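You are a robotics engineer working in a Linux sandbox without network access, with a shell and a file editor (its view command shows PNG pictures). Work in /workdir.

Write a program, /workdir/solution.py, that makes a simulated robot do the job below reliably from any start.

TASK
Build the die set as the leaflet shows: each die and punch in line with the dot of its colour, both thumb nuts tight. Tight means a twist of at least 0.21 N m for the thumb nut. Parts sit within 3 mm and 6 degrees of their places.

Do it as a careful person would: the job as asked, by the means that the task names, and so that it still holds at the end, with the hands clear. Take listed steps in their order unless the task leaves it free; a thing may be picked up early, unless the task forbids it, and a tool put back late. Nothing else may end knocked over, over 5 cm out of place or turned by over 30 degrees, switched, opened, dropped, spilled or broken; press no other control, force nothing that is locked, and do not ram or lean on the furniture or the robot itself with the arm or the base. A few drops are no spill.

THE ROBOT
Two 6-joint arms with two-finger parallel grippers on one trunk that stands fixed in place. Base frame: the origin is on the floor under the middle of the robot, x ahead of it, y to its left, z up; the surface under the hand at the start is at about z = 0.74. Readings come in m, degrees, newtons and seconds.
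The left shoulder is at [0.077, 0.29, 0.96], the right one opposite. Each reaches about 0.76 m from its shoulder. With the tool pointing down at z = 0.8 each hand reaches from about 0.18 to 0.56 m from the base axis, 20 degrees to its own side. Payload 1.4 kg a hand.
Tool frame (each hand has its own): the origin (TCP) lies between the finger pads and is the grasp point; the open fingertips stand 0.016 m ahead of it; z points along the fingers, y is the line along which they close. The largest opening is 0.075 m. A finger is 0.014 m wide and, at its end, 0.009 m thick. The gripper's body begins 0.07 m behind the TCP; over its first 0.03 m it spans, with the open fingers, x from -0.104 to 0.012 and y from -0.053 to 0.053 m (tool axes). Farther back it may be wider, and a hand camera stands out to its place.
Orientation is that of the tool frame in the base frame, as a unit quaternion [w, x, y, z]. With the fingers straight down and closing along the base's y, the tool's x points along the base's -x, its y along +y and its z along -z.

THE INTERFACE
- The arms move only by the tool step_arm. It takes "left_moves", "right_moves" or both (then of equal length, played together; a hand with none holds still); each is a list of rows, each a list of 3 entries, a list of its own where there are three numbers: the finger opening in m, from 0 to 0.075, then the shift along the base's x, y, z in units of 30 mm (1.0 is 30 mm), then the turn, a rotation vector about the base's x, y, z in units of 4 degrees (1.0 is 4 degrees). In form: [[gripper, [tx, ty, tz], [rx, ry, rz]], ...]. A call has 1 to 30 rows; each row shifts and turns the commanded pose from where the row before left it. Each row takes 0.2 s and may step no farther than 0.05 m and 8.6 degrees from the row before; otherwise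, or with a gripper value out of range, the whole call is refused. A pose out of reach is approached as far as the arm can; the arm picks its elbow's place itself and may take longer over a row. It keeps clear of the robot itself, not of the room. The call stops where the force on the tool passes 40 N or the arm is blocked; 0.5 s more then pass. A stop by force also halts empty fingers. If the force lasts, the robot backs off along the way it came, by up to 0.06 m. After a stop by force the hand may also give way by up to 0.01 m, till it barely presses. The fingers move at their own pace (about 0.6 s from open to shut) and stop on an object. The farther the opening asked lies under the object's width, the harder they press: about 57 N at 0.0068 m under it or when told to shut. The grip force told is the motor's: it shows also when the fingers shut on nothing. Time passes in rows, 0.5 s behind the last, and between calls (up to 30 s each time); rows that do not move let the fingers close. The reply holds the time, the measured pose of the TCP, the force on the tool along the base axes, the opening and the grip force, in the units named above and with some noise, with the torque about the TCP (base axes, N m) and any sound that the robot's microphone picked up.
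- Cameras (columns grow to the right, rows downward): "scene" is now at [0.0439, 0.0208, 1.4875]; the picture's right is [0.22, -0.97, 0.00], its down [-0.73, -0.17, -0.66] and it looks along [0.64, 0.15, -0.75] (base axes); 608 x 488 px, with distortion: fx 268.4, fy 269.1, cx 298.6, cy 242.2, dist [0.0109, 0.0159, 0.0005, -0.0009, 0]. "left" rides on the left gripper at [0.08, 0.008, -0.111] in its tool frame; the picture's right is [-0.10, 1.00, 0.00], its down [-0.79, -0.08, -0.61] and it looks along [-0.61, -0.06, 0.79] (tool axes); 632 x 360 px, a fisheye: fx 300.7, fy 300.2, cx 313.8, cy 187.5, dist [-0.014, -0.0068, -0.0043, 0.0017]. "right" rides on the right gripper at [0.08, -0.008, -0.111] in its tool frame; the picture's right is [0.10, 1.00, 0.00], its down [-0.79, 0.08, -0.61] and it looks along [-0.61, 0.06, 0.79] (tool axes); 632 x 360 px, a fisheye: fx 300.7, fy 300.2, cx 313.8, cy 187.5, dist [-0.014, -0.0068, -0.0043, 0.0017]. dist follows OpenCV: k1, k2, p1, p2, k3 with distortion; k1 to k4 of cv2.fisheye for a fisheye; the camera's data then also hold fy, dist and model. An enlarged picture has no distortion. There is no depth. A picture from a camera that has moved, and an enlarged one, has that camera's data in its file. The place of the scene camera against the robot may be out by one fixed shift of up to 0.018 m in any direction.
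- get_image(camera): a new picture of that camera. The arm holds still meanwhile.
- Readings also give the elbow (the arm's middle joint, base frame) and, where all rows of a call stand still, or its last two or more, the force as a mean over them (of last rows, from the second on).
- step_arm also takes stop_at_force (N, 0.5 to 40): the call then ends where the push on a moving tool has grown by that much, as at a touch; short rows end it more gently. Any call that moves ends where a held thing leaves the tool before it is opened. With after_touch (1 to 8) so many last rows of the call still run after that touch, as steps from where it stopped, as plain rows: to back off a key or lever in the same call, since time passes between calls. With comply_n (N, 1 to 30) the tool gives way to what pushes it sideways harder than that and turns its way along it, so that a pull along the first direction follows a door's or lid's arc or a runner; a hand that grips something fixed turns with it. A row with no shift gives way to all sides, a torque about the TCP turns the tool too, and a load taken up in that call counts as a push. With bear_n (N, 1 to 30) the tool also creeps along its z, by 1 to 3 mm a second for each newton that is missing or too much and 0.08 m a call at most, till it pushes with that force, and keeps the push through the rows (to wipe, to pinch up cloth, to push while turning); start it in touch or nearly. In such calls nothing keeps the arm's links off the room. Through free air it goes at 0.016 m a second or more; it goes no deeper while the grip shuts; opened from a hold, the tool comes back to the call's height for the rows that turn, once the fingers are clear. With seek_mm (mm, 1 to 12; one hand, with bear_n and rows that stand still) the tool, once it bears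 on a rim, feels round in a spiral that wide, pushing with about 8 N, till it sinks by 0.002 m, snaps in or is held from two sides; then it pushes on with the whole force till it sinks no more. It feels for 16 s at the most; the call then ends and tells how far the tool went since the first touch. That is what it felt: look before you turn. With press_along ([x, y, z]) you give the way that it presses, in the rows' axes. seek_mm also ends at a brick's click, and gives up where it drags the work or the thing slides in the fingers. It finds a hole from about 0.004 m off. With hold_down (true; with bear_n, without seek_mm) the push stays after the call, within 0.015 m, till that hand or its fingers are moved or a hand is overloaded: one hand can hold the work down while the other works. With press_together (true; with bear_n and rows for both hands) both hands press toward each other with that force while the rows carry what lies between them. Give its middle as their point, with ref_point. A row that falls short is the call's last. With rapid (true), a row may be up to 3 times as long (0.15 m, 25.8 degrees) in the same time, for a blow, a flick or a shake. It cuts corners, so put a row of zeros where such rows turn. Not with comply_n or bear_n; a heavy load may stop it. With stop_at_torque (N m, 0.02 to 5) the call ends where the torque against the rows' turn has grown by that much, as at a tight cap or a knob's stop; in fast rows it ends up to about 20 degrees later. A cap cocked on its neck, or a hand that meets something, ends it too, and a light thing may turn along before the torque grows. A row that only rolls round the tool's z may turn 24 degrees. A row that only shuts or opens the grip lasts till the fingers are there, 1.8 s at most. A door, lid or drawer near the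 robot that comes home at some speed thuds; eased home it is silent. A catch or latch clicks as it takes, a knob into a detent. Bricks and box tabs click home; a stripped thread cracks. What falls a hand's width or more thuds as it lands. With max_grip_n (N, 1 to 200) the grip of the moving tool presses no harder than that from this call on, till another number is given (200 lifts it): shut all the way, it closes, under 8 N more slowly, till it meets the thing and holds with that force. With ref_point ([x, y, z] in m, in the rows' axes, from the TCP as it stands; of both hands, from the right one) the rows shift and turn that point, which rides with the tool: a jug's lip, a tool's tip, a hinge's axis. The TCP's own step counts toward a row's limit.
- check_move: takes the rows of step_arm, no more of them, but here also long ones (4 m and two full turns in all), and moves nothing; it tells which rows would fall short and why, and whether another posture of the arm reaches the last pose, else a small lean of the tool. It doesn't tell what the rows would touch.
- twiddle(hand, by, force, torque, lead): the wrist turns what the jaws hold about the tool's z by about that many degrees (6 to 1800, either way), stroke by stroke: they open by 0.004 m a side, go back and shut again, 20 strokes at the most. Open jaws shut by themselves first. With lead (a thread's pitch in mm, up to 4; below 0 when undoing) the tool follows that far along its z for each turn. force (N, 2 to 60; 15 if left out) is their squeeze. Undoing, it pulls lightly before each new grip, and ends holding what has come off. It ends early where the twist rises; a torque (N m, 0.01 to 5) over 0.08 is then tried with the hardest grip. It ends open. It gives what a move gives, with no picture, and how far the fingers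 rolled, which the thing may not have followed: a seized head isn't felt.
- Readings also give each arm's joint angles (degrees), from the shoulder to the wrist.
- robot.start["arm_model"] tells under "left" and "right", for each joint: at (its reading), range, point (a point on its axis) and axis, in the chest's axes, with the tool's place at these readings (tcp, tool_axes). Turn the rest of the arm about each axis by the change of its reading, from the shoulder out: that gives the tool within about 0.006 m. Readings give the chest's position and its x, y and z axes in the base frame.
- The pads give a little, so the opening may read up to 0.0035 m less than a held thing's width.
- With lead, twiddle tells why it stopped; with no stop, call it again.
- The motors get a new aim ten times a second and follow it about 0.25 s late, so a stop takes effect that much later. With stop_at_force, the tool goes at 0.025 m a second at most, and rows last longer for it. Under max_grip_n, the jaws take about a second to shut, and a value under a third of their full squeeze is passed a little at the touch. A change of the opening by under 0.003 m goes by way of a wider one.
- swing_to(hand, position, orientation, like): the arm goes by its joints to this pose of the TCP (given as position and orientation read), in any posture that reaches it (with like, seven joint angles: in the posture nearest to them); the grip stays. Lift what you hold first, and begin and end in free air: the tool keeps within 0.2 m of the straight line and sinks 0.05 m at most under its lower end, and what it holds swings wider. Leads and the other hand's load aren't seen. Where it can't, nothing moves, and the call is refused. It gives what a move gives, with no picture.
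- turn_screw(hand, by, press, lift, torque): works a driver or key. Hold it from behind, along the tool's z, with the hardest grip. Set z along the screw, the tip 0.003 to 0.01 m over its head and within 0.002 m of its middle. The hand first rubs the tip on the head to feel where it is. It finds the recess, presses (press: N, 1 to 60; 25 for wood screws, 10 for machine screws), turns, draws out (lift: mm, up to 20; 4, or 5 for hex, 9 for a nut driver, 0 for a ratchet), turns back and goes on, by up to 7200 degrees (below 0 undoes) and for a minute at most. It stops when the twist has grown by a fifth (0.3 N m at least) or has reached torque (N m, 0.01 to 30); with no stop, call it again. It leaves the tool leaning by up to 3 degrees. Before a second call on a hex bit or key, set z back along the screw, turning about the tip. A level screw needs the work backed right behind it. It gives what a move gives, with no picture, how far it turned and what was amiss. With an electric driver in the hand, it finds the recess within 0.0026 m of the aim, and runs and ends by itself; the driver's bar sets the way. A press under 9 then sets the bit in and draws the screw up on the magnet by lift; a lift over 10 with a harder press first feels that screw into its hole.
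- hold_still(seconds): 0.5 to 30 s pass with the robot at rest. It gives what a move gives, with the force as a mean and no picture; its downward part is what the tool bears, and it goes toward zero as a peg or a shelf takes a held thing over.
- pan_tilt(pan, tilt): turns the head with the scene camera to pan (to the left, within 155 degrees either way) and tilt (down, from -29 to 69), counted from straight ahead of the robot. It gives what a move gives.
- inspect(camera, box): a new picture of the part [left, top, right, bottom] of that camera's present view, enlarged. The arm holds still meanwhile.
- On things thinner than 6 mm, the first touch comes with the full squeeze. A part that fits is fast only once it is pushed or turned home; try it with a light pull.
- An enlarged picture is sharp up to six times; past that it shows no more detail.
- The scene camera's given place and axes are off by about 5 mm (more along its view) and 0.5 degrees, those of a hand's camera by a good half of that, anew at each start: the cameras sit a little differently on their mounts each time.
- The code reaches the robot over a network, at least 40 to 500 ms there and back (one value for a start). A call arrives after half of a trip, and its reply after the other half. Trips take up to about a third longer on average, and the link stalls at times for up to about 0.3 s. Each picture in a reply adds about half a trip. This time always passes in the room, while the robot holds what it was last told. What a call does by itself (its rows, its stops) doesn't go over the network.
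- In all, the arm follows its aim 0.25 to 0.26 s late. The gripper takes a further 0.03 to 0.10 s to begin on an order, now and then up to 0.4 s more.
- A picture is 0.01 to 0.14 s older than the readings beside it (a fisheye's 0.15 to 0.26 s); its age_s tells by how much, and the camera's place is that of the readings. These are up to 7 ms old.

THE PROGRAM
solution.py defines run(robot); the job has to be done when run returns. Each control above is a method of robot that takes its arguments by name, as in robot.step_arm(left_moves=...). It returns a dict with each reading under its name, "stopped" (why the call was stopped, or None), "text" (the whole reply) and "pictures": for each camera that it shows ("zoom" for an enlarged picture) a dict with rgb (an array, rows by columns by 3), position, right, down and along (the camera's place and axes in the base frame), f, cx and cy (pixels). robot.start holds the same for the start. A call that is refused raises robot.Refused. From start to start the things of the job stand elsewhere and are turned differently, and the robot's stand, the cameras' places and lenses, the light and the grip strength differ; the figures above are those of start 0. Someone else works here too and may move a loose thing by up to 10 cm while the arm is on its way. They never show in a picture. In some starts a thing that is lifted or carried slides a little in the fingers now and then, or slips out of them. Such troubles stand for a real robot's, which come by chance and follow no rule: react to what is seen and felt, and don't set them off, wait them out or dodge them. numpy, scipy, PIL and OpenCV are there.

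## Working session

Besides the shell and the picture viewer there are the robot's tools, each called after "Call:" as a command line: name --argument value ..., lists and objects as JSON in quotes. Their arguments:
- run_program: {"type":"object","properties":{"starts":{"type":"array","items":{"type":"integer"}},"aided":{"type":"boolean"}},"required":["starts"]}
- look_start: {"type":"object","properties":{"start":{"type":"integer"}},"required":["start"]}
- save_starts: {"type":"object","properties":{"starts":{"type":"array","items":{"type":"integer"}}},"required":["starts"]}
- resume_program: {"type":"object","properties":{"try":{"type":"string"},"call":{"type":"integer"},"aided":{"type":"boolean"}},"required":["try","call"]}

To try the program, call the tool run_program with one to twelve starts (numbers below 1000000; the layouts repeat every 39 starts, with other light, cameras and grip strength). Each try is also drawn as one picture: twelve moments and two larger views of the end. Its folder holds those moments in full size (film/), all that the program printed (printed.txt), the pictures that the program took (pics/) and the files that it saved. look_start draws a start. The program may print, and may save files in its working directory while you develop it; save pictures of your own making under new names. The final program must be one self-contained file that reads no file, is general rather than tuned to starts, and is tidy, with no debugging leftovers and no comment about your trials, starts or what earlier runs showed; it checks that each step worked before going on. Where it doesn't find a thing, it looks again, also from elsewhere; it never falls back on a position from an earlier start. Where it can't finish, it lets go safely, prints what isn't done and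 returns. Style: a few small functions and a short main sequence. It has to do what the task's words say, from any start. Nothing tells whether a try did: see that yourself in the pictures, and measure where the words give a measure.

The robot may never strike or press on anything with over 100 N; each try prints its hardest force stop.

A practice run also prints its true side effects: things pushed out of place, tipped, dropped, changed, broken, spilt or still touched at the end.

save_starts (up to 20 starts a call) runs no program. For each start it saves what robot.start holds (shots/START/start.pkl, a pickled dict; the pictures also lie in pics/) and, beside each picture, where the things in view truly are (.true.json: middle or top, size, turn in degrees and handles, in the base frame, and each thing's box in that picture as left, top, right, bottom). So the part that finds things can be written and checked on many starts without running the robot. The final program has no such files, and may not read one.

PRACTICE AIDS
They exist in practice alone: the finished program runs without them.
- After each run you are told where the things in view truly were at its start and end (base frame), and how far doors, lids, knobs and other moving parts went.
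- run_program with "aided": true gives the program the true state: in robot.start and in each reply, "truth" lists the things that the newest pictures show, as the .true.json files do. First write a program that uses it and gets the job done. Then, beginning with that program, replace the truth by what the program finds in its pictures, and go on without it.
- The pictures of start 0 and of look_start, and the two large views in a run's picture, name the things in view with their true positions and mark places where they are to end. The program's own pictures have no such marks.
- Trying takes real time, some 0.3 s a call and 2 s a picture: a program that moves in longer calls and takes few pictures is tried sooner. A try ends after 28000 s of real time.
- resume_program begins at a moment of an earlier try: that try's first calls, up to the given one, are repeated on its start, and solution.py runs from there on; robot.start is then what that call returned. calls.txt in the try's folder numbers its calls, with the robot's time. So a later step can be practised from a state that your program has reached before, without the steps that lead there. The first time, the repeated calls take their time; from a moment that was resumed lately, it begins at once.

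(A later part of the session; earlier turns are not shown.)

View /workdir/runs/016_start3/film.png

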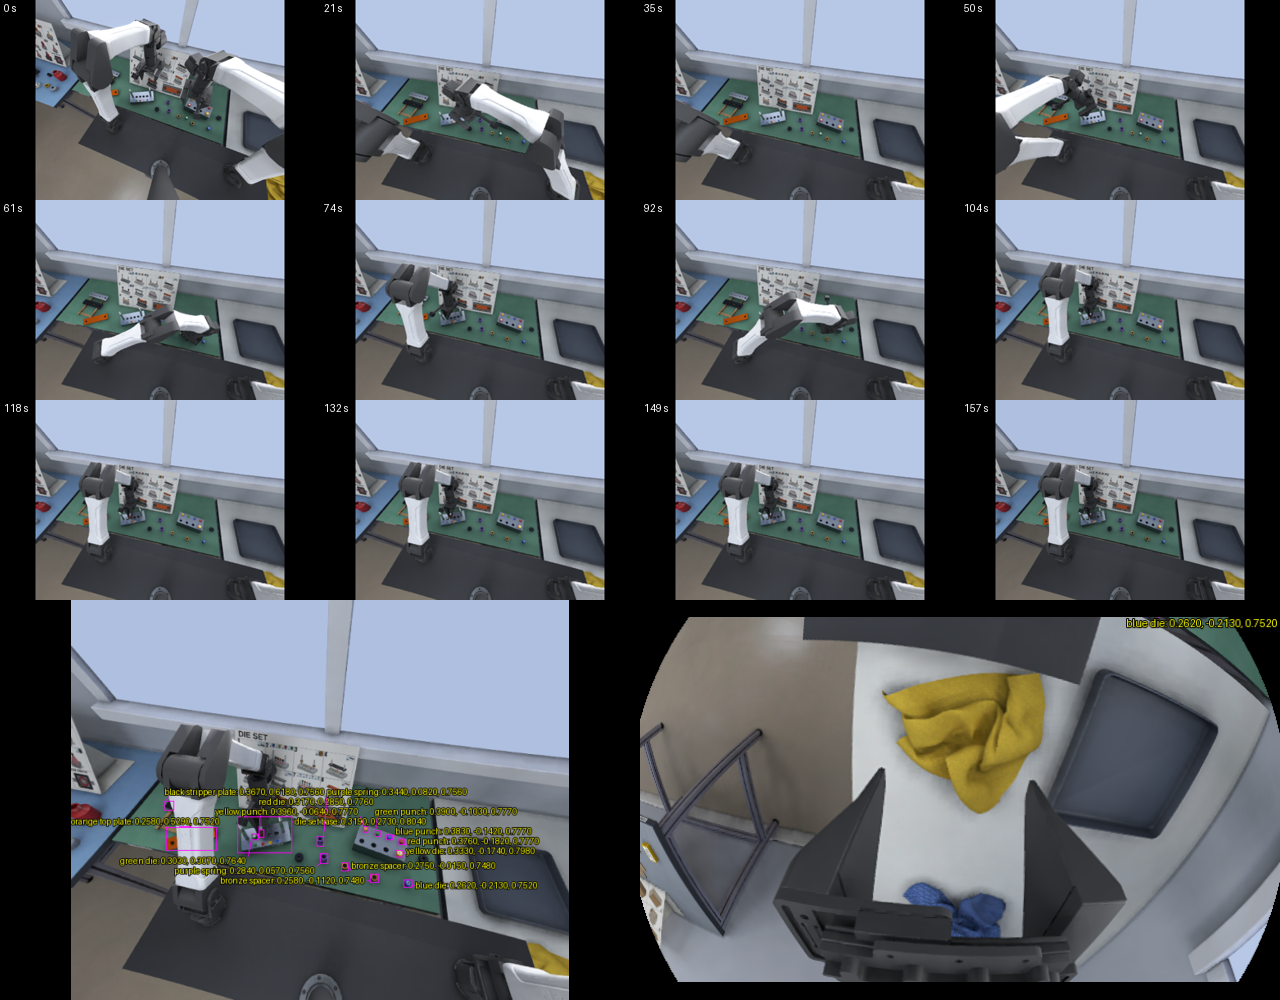

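```bash
cd /workdir && ls && wc -l src/* *.py
```

```text
build.py
c1.py
c2.py
core.py
dev.py
devlib.py
dv.py
g1.py
g2.py
g3.py
j1.py
j10.py
j2.py
j3.py
j4.py
j5.py
j6.py
j7.py
j8.py
j9.py
k1.py
k2.py
kin.py
l1.py
mont.py
pics
runs
s1.py
s2.py
shots
solution.py
src
start0
sub.py
t1.py
t2.py
t3.py
t_mask.py
t_plan.py
t_survey.py
tmp
vlib.py
x1.py
x2.py
x3.py
x3h.py
x4.py
x5.py
x6.py
x7.py
x8.py
xlib.py
   149 src/10_geometry.py
   141 src/20_shapes.py
   141 src/30_belief.py
   236 src/40_vision.py
   220 src/50_world.py
   225 src/60_arm.py
   174 src/70_plan.py
   209 src/80_job.py
     8 build.py
    13 c1.py
    43 c2.py
  1495 core.py
    72 dev.py
    16 devlib.py
    59 dv.py
    44 g1.py
    25 g2.py
    18 g3.py
    19 j1.py
    11 j10.py
    12 j2.py
    16 j3.py
    30 j4.py
     8 j5.py
    20 j6.py
    11 j7.py
    19 j8.py
    15 j9.py
    17 k1.py
     7 k2.py
    26 kin.py
    18 l1.py
    12 mont.py
    32 s1.py
    13 s2.py
  1584 solution.py
     4 sub.py
     8 t1.py
    11 t2.py
     8 t3.py
     9 t_mask.py
    30 t_plan.py
    19 t_survey.py
    76 vlib.py
    19 x1.py
    16 x2.py
    34 x3.py
     8 x3h.py
    17 x4.py
    15 x5.py
    32 x6.py
    11 x7.py
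    20 x8.py
    43 xlib.py
  5538 total
```

```bash
cd /workdir && cat src/10* src/20* src/30*
```

```text
"""Builds the die set: dies, spacers, stripper plate, springs, punch plate, punches, top plate, nuts.

One Kalman filter holds the poses of all things together with the errors of both arms and all
cameras. Pictures correct it by fitting the edges of simple shapes. Every part is picked and
fitted under the eye of the hand camera, and checked before the next one is begun.
"""
from collections import namedtuple
from functools import cache, cached_property
from itertools import permutations, product

import cv2
import numpy as np
from numpy.linalg import inv, norm
from scipy.spatial import ConvexHull
from scipy.spatial.transform import Rotation

MM, DEG = 0.001, np.pi / 180
X, Y, Z = 0, 1, 2
BENCH_Z = 0.74


class Trouble(Exception):
    """A step did not work."""


# ---------------------------------------------------------------- poses (4 x 4, or stacks of them)

def shift(x=0.0, y=0.0, z=0.0):
    pose = np.zeros(np.broadcast(x, y, z).shape + (4, 4)) + np.eye(4)
    pose[..., X, 3], pose[..., Y, 3], pose[..., Z, 3] = x, y, z
    return pose


def turn(axis, angle):
    pose = np.zeros(np.shape(angle) + (4, 4)) + np.eye(4)
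    i, j = (axis + 1) % 3, (axis + 2) % 3
    pose[..., i, i] = pose[..., j, j] = np.cos(angle)
    pose[..., j, i], pose[..., i, j] = np.sin(angle), -np.sin(angle)
    return pose


def make_pose(position, rotation):
    pose = shift(*position)
    pose[:3, :3] = rotation.as_matrix()
    return pose


def nudge(pose, twist):
    """The pose shifted by twist[:3] and turned about its own origin by twist[3:]."""
    moved = shift(*(pose[:3, 3] + twist[:3]))
    moved[:3, :3] = cv2.Rodrigues(np.asarray(twist[3:], float))[0] @ pose[:3, :3]
    return moved


def gap(goal, pose):
    """The twist that nudges the pose to the goal."""
    spin = Rotation.from_matrix(goal[:3, :3] @ pose[:3, :3].T).as_rotvec()
    return np.r_[goal[:3, 3] - pose[:3, 3], spin]


def carry(pose, points):
    return points @ np.swapaxes(pose[..., :3, :3], -1, -2) + pose[..., None, :3, 3]


def lever(arm):
    """Maps a body's twist about one point to its twist about the point that far from it."""
    matrix = np.eye(6)
    matrix[:3, 3:] = [[0, arm[2], -arm[1]], [-arm[2], 0, arm[0]], [arm[1], -arm[0], 0]]
    return matrix


def axes(pose):
    """Maps a twist in the pose's own axes to its parent's axes."""
    matrix = np.zeros((6, 6))
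    matrix[:3, :3] = matrix[3:, 3:] = pose[:3, :3]
    return matrix


def heading(pose):
    return np.arctan2(pose[..., Y, X], pose[..., X, X])


def lean(pose):
    """The angle between the pose's z and its parent's."""
    return np.arccos(np.clip(pose[..., Z, Z], -1, 1))


def sigmas(shift_mm, turn_deg):
    return np.r_[np.broadcast_to(shift_mm, 3) * MM, np.broadcast_to(turn_deg, 3) * DEG]


# ---------------------------------------------------------------- kinematics

SIDES = {"left": 1, "right": -1}
JOINT_RANGE = np.array([[-148, 173], [-88, 118], [2, 175], [-88, 88], [2, 178], [-118, 118]]) * DEG
SHOULDER, SHOULDER_OUT = np.array([0.06, 0.3, 0.96]), 0.02
UPPER_ARM, FOREARM, FOREARM_BEND, WRIST = 0.264, 0.2522, 13.761 * DEG, 0.074
FLANGE_TO_TCP = shift(0.044, 0, 0.1663)


def links(side, q):
    """The frames of the six joints and of the tool."""
    q = np.moveaxis(q, -1, 0)
    frames = [shift(*SHOULDER * [1, side, 1]) @ turn(Z, -side * q[0])]
    for step in (shift(x=SHOULDER_OUT) @ turn(Y, q[1]),
                 shift(z=UPPER_ARM) @ turn(Y, q[2] - FOREARM_BEND),
                 shift(z=FOREARM) @ turn(Y, q[3] + FOREARM_BEND),
                 shift(z=WRIST) @ turn(X, side * (np.pi / 2 - q[4])),
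                 turn(Z, -side * q[5]),
                 FLANGE_TO_TCP):
        frames.append(frames[-1] @ step)
    return frames


def joint_twists(side, frames):
    """The tool's twist for each joint's turning, as columns."""
    spins = np.array([frame[:3, axis] * sign for frame, axis, sign
                      in zip(frames, (Z, Y, Y, Y, X, Z), (-side, 1, 1, 1, -side, -side))])
    arms = frames[-1][:3, 3] - np.array([frame[:3, 3] for frame in frames[:6]])
    return np.c_[np.cross(spins, arms), spins].T


def joints_for(side, tool):
    """Joint angles for a tool pose, and the length of reach that is left (below 0: too far)."""
    wrist = (tool @ inv(FLANGE_TO_TCP))[..., :3, 3] - SHOULDER * [1, side, 1]
    azimuth = np.arctan2(wrist[..., Y], wrist[..., X])
    hand = turn(Z, -azimuth) @ tool
    pitch = np.arctan2(hand[..., X, Z], hand[..., Z, Z]) % (2 * np.pi)
    out = np.hypot(wrist[..., X], wrist[..., Y]) - SHOULDER_OUT - WRIST * np.sin(pitch)
    up = wrist[..., Z] - WRIST * np.cos(pitch)
    span = np.hypot(out, up)
    elbow = np.arccos(np.clip((span ** 2 - UPPER_ARM ** 2 - FOREARM ** 2) / (2 * UPPER_ARM * FOREARM), -1, 1))
    lift = np.arctan2(out, up) - np.arctan2(FOREARM * np.sin(elbow), UPPER_ARM + FOREARM * np.cos(elbow))
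    q = [-side * azimuth, lift, elbow + FOREARM_BEND, pitch - lift - elbow - FOREARM_BEND,
         np.pi / 2 + side * np.arcsin(np.clip(hand[..., Y, Z], -1, 1)),
         -side * np.arctan2(hand[..., Y, X], hand[..., Y, Y])]
    return np.stack(q, -1), UPPER_ARM + FOREARM - span


def gravity_torques(side, frames):
    """Roughly what the arm's own weight does at each joint, in N m."""
    places = [frame[:3, 3] for frame in frames]
    middles = [(places[1] + places[2]) / 2, (places[2] + places[3]) / 2, (places[3] + places[4]) / 2,
               places[4], places[5] + 0.076 * frames[5][:3, Z]]
    weights = np.outer([1.4, 1.0, 0.45, 0.4, 0.9], [0, 0, -9.81])
    spins = joint_twists(side, frames)[3:].T
    return np.array([np.cross(np.array(middles) - places[j], weights)[max(j - 1, 0):].sum(0) @ spins[j]
                     for j in range(6)])


# ---------------------------------------------------------------- shapes (given in mm)

class Solid:
    """A convex body: its corners, its bounding planes and points on its skin."""

    def __init__(self, corners_mm):
        self.corners = np.array(corners_mm, float) * MM
        self.hull = ConvexHull(self.corners)
        planes = np.unique(self.hull.equations.round(6), axis=0)
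        self.planes = np.resize(planes, (max(16, len(planes)), 4))

    def skin(self, spacing):
        points = []
        for a, b, c in self.corners[self.hull.simplices]:
            steps = int(max(norm(a - b), norm(b - c), norm(c - a)) / spacing) + 1
            u, v = np.array([(i, j) for i in range(steps + 1) for j in range(steps + 1 - i)]).T / steps
            points.append(a + np.outer(u, b - a) + np.outer(v, c - a))
        points = np.vstack([self.corners] + points)
        return points[np.unique((points / spacing).round(), axis=0, return_index=True)[1]]


def box(xs, ys, zs):
    return Solid(list(product(xs, ys, zs)))


def ring(radius, z, x=0, y=0, count=28):
    """Points round a level circle and their tangents."""
    angles = (np.arange(count) + 0.5) * 2 * np.pi / count
    cos, sin = np.cos(angles), np.sin(angles)
    return np.c_[x + radius * cos, y + radius * sin, z + 0 * cos] * MM, np.c_[-sin, cos, 0 * cos]


def line(start, end):
    """Points along a straight edge and their tangents."""
    start, end = np.array(start, float), np.array(end, float)
    count = int(np.clip(norm(end - start) / 3, 6, 30))
    along = (np.arange(count)[:, None] + 0.5) / count
    return (start + along * (end - start)) * MM, np.tile((end - start) / norm(end - start), (count, 1))


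def rim(half_x, half_y, z, corner=7):
    """The four sides of a level rectangle with rounded corners."""
    x, y = half_x - corner, half_y - corner
    return ([line((-x, s * half_y, z), (x, s * half_y, z)) for s in (-1, 1)]
            + [line((s * half_x, -y, z), (s * half_x, y, z)) for s in (-1, 1)])


Drum = namedtuple("Drum", "radius foot top x", defaults=[0])


class Shape:
    """The solids and edges of a thing, about the middle of its foot. The first solid bears its paint."""

    def __init__(self, solids=(), drums=(), edges=(), painted=None):
        self.drums, self.edges = drums, list(edges)
        self.solids = list(solids) + [
            Solid(np.vstack([ring(d.radius, z, d.x, count=12)[0] for z in (d.foot, d.top)]) / MM) for d in drums]
        self.corners = np.vstack([solid.corners for solid in self.solids])
        self.height = self.corners[:, Z].max()
        if painted is None:
            size = np.ptp(self.solids[0].corners, axis=0)
            painted = self.solids[0].skin(size.min() / 4)
            painted = painted[painted[:, Z] > size[Z] - MM] if size[Y] > 50 * MM else painted
        self.painted = np.random.default_rng(0).permutation(painted)[:120]

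    @cached_property
    def skin(self):
        return np.vstack([solid.skin(5 * MM) for solid in self.solids])

    def outline(self, eye):
        """Points, tangents and edge numbers of the edges, with the drums' flanks as seen from the eye."""
        edges = list(self.edges)
        for d in self.drums:
            x, y = eye[X] / MM - d.x, eye[Y] / MM
            for side in (-1, 1) if np.hypot(x, y) > 1.5 * d.radius else ():
                angle = np.arctan2(y, x) + side * np.arccos(d.radius / np.hypot(x, y))
                flank = d.x + d.radius * np.cos(angle), d.radius * np.sin(angle)
                edges.append(line((*flank, d.foot + 1), (*flank, d.top - 1)))
        numbers = np.concatenate([np.full(len(points), i) for i, (points, _) in enumerate(edges)])
        return np.vstack([e[0] for e in edges]), np.vstack([e[1] for e in edges]), numbers


STATIONS, PILLARS, DOT_ROW = (-37.5, -12.5, 12.5, 37.5), (-63, 63), -31
HOLDER_SEATS = list(product((-60, -20, 20, 60), (-22, 22)))
BASE_TOP, STUD_TOP, HOLDER_TOP, RAIL_TOP = 24, 128, 58, 12


def plate(thickness, punch_holes):
    holes = [ring(7.4, thickness, x) for x in PILLARS] + [ring(r, thickness, x, count=16) for x, r in punch_holes]
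    return Shape([box((-80, 80), (-21, 21), (0, thickness))],
                 edges=rim(79.6, 20.6, thickness) + rim(80, 21, 0.3) + holes)


def sleeve(height):
    return Shape(drums=[Drum(11, 0, height)], edges=[ring(r, z) for r in (11, 7) for z in (0, height)])


SHAPES = {
    "base": Shape([box((-85, 85), (-40, 40), (0, BASE_TOP))],
                  [Drum(r, foot, top, x) for x in PILLARS for r, foot, top in ((6, BASE_TOP, 107), (4, 109, STUD_TOP))],
                  rim(84.5, 39.5, BASE_TOP) + [ring(3, STUD_TOP, x, count=12) for x in PILLARS]
                  + [ring(r, BASE_TOP, x, y, 16) for x in STATIONS for r, y in ((8.4, 0), (6, DOT_ROW))]),
    "holder": Shape([box((-82, 82), (-40, 40), (0, HOLDER_TOP))],
                    edges=rim(81.6, 39.6, HOLDER_TOP) + rim(82, 40, 2)),
    "rack": Shape([box((x - 6, x + 6), (-105, 105), (0, RAIL_TOP)) for x in (-50, 50)],
                  edges=[line((x, -100, z), (x, 100, z)) for x in (-56, -44, 44, 56) for z in (0, RAIL_TOP)]),
    "leaflet": Shape([Solid([(x, y, z) for x, z in ((0, 0), (-2, 3), (154, 259), (200, 0)) for y in (-211, 211)])],
                     edges=[line((-2, -205, 3), (-2, 205, 3))]
                     + [line((-2, y, 3), (76, y, 131)) for y in (-211, 211)],
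                     painted=np.vstack([line((-8, -230, 0), (-8, 230, 0))[0]]
                                       + [line((0, y, 0), (40, y, 0))[0] for y in (-222, 222)])),
    "die": Shape(drums=[Drum(9.5, 12, 24), Drum(7, 0, 12)],
                 edges=[ring(9.4, 24), ring(5, 24, count=16), ring(9.5, 12), ring(7, 0)]),
    "punch": Shape(drums=[Drum(7.5, 51, 61), Drum(4, 0, 51)], edges=[ring(7.4, 61), ring(7.5, 51), ring(4, 0)]),
    "spacer": sleeve(16),
    "spring": sleeve(32),
    "nut": Shape(drums=[Drum(15, 6, 16), Drum(9, 0, 6)],
                 edges=[ring(14.6, 16), ring(4.4, 16, count=16), ring(15, 6), ring(9, 0)]),
    "stripper plate": plate(8, [(x, 4.8) for x in STATIONS]),
    "punch plate": plate(10, [(x, 4.8) for x in STATIONS]),
    "top plate": plate(12, []),
}


@cache
def finger(side, opening):
    """One finger in the tool frame, as two solids, for an opening in mm."""
    def section(z, back, front, thickness):
        return [(x, side * (opening / 2 + y), z) for x in (back, front) for y in (0, thickness)]

    return [Solid(section(16.5, -7, 6.5, 6) + section(-12, -31, 10, 10)),
            Solid(section(-12, -31, 10, 10) + section(-32, -54, 11, 18) + section(-64, -104, 12, 27))]


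PALM = box((-104, 12), (-53, 53), (-100, -64))
CAMERA_HOUSING = box((12, 98), (-26, 26), (-135, -95))
FINGER_OUTLINES = Shape([PALM], edges=[
    line(*[(x, side * (37.5 + y), z) for x, y, z in ends]) for side in (-1, 1) for ends in (
        [(4, 0, 16.6), (-5, 0, 16.6)], [(-8, 0, 14.5), (-26, 0, -6.5)], [(6.8, 2.4, 12.5), (10, 4.6, -13)])])


# ---------------------------------------------------------------- what is believed, and how surely

class Belief:
    """A Kalman filter over the errors of all frames."""
    SIZE = 220

    def __init__(self):
        self.mean, self.cov, self.used = np.zeros(self.SIZE), np.zeros((self.SIZE, self.SIZE)), 0

    def add(self, spread, mean=0.0):
        slot = slice(self.used, self.used + len(spread))
        self.used += len(spread)
        self.mean[slot], self.cov[slot, slot] = mean, np.diag(np.square(spread))
        return slot

    def fade(self, slot, keep, spread):
        """Keeps a share of some errors, and adds new doubt to them."""
        self.mean[slot] *= keep
        self.cov[slot] *= np.reshape(keep, (-1, 1))
        self.cov[:, slot] *= keep
        self.cov[slot, slot] += np.diag(np.square(spread))

    def learn(self, jacobian, information, pull):
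        """Takes in a measurement of jacobian @ error, given in information form."""
        cross = self.cov @ jacobian.T
        gain = cross @ inv(np.eye(len(pull)) + information @ jacobian @ cross)
        self.mean += gain @ pull
        self.cov -= gain @ information @ cross.T
        self.cov = (self.cov + self.cov.T) / 2


class Frame:
    """An uncertain pose that rides on another one, or stands in the robot's base frame."""

    def __init__(self, belief, parent=None, local=np.eye(4), spread=np.zeros(6)):
        self.belief, self.parent, self.local, self.slot = belief, parent, local, belief.add(spread)

    def locate(self):
        """The pose in the base frame, and how it depends on the errors."""
        above, jacobian = self.parent.locate() if self.parent else (np.eye(4), np.zeros((6, Belief.SIZE)))
        pose = above @ nudge(self.local, self.belief.mean[self.slot])
        jacobian = lever(pose[:3, 3] - above[:3, 3]) @ jacobian
        jacobian[:, self.slot] += axes(above)
        return pose, jacobian

    @property
    def pose(self):
        return self.locate()[0]

    def seen_from(self, other):
        pose, jacobian = self.locate()
        if other is None:
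            return pose, jacobian
        origin, drift = other.locate()
        return inv(origin) @ pose, axes(origin).T @ (jacobian - lever(pose[:3, 3] - origin[:3, 3]) @ drift)

    def doubt(self, other):
        """The covariance of the pose as seen from the other frame."""
        jacobian = self.seen_from(other)[1]
        return jacobian @ self.belief.cov @ jacobian.T

    def put(self, parent, local, spread):
        """Forgets what was known and starts from this pose."""
        self.parent, self.local = parent, local
        self.belief.fade(self.slot, np.zeros(6), spread)

    def slack(self, spread, pivot=np.zeros(3)):
        """Twists, as columns, by which the frame may have moved about a point in its parent's frame."""
        return lever(self.seen_from(self.parent)[0][:3, 3] - pivot) * spread

    def loosen(self, slack):
        self.belief.cov[self.slot, self.slot] += slack @ slack.T

    def hand_to(self, parent):
        """Lets the frame ride on another parent from now on, keeping what is known."""
        self.local, jacobian = self.seen_from(parent)
        self.parent, change = parent, np.eye(Belief.SIZE)
        change[self.slot] = jacobian
        self.belief.mean[self.slot] = 0
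        self.belief.cov = change @ self.belief.cov @ change.T

    def pin(self, other, points, axis, value, spread):
        """Takes in that these points of the frame have that coordinate in the other frame."""
        pose, jacobian = self.seen_from(other)
        places = carry(pose, np.array(points, float))
        rows = np.array([lever(place - pose[:3, 3])[axis] for place in places]) @ jacobian
        self.belief.learn(rows, np.eye(len(rows)) / spread ** 2, (value - places[:, axis]) / spread ** 2)


class Thing(Frame):
    def __init__(self, belief, kind, paint=None):
        super().__init__(belief)
        self.kind, self.paint, self.shape, self.found = kind, paint, SHAPES[kind], False

    def __str__(self):
        return f"{self.paint} {self.kind}"


class Tool(Frame):
    """A hand's true TCP: the joints as read, plus their offsets, play, sag and a wandering rest."""
    WANDER = 0.13 * DEG

    def __init__(self, belief, side, q):
        super().__init__(belief, spread=sigmas(3, 0.6))
        self.side, self.q, self.way = side, q, np.zeros(6)
        self.offset = belief.add(np.full(6, 2.0 * DEG))
        self.play = belief.add(np.full(6, 0.12 * DEG), -0.2 * DEG)
        self.sag = belief.add(np.array([0, 0.1, 0.1, 0.2, 0.2, 0.2]) * DEG, np.array([0, 0, 0, 0.25, 0, 0]) * DEG)
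        self.wander = belief.add(np.full(6, self.WANDER))

    def moved(self, q):
        step = q - self.q
        self.q, self.way = q, np.clip(self.way + step / (0.25 * DEG), -1, 1)
        keep = np.exp(-(np.abs(step) + 0.3 * np.abs(step).max()) / 0.35)
        self.belief.fade(self.wander, keep, self.WANDER * np.sqrt(1 - keep ** 2))

    def locate(self, q=None, way=None):
        q, way = (self.q, self.way) if q is None else (q, way)
        terms = ((self.offset, 1), (self.wander, 1), (self.play, way),
                 (self.sag, gravity_torques(self.side, links(self.side, q))))
        frames = links(self.side, q + sum(self.belief.mean[slot] * by for slot, by in terms))
        root = shift(*SHOULDER * [1, self.side, 1])
        pose = nudge(root, self.belief.mean[self.slot]) @ inv(root) @ frames[-1]
        jacobian, twists = np.zeros((6, Belief.SIZE)), joint_twists(self.side, frames)
        jacobian[:, self.slot] = lever(pose[:3, 3] - root[:3, 3])
        for slot, by in terms:
            jacobian[:, slot] = twists * by
        return pose, jacobian

    def rough_joints(self, poses):
        """About what the joints read with the tool truly at these poses, and the reach that is left."""
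        root, mean = shift(*SHOULDER * [1, self.side, 1]), self.belief.mean
        q, reach = joints_for(self.side, root @ inv(nudge(root, mean[self.slot])) @ poses)
        return q - mean[self.offset], reach

    def exact_joints(self, pose, way):
        """What the joints read with the tool truly at the pose, when they came there that way."""
        aim = self.rough_joints(pose)[0]
        return 2 * aim - self.rough_joints(self.locate(aim, way)[0])[0]
```

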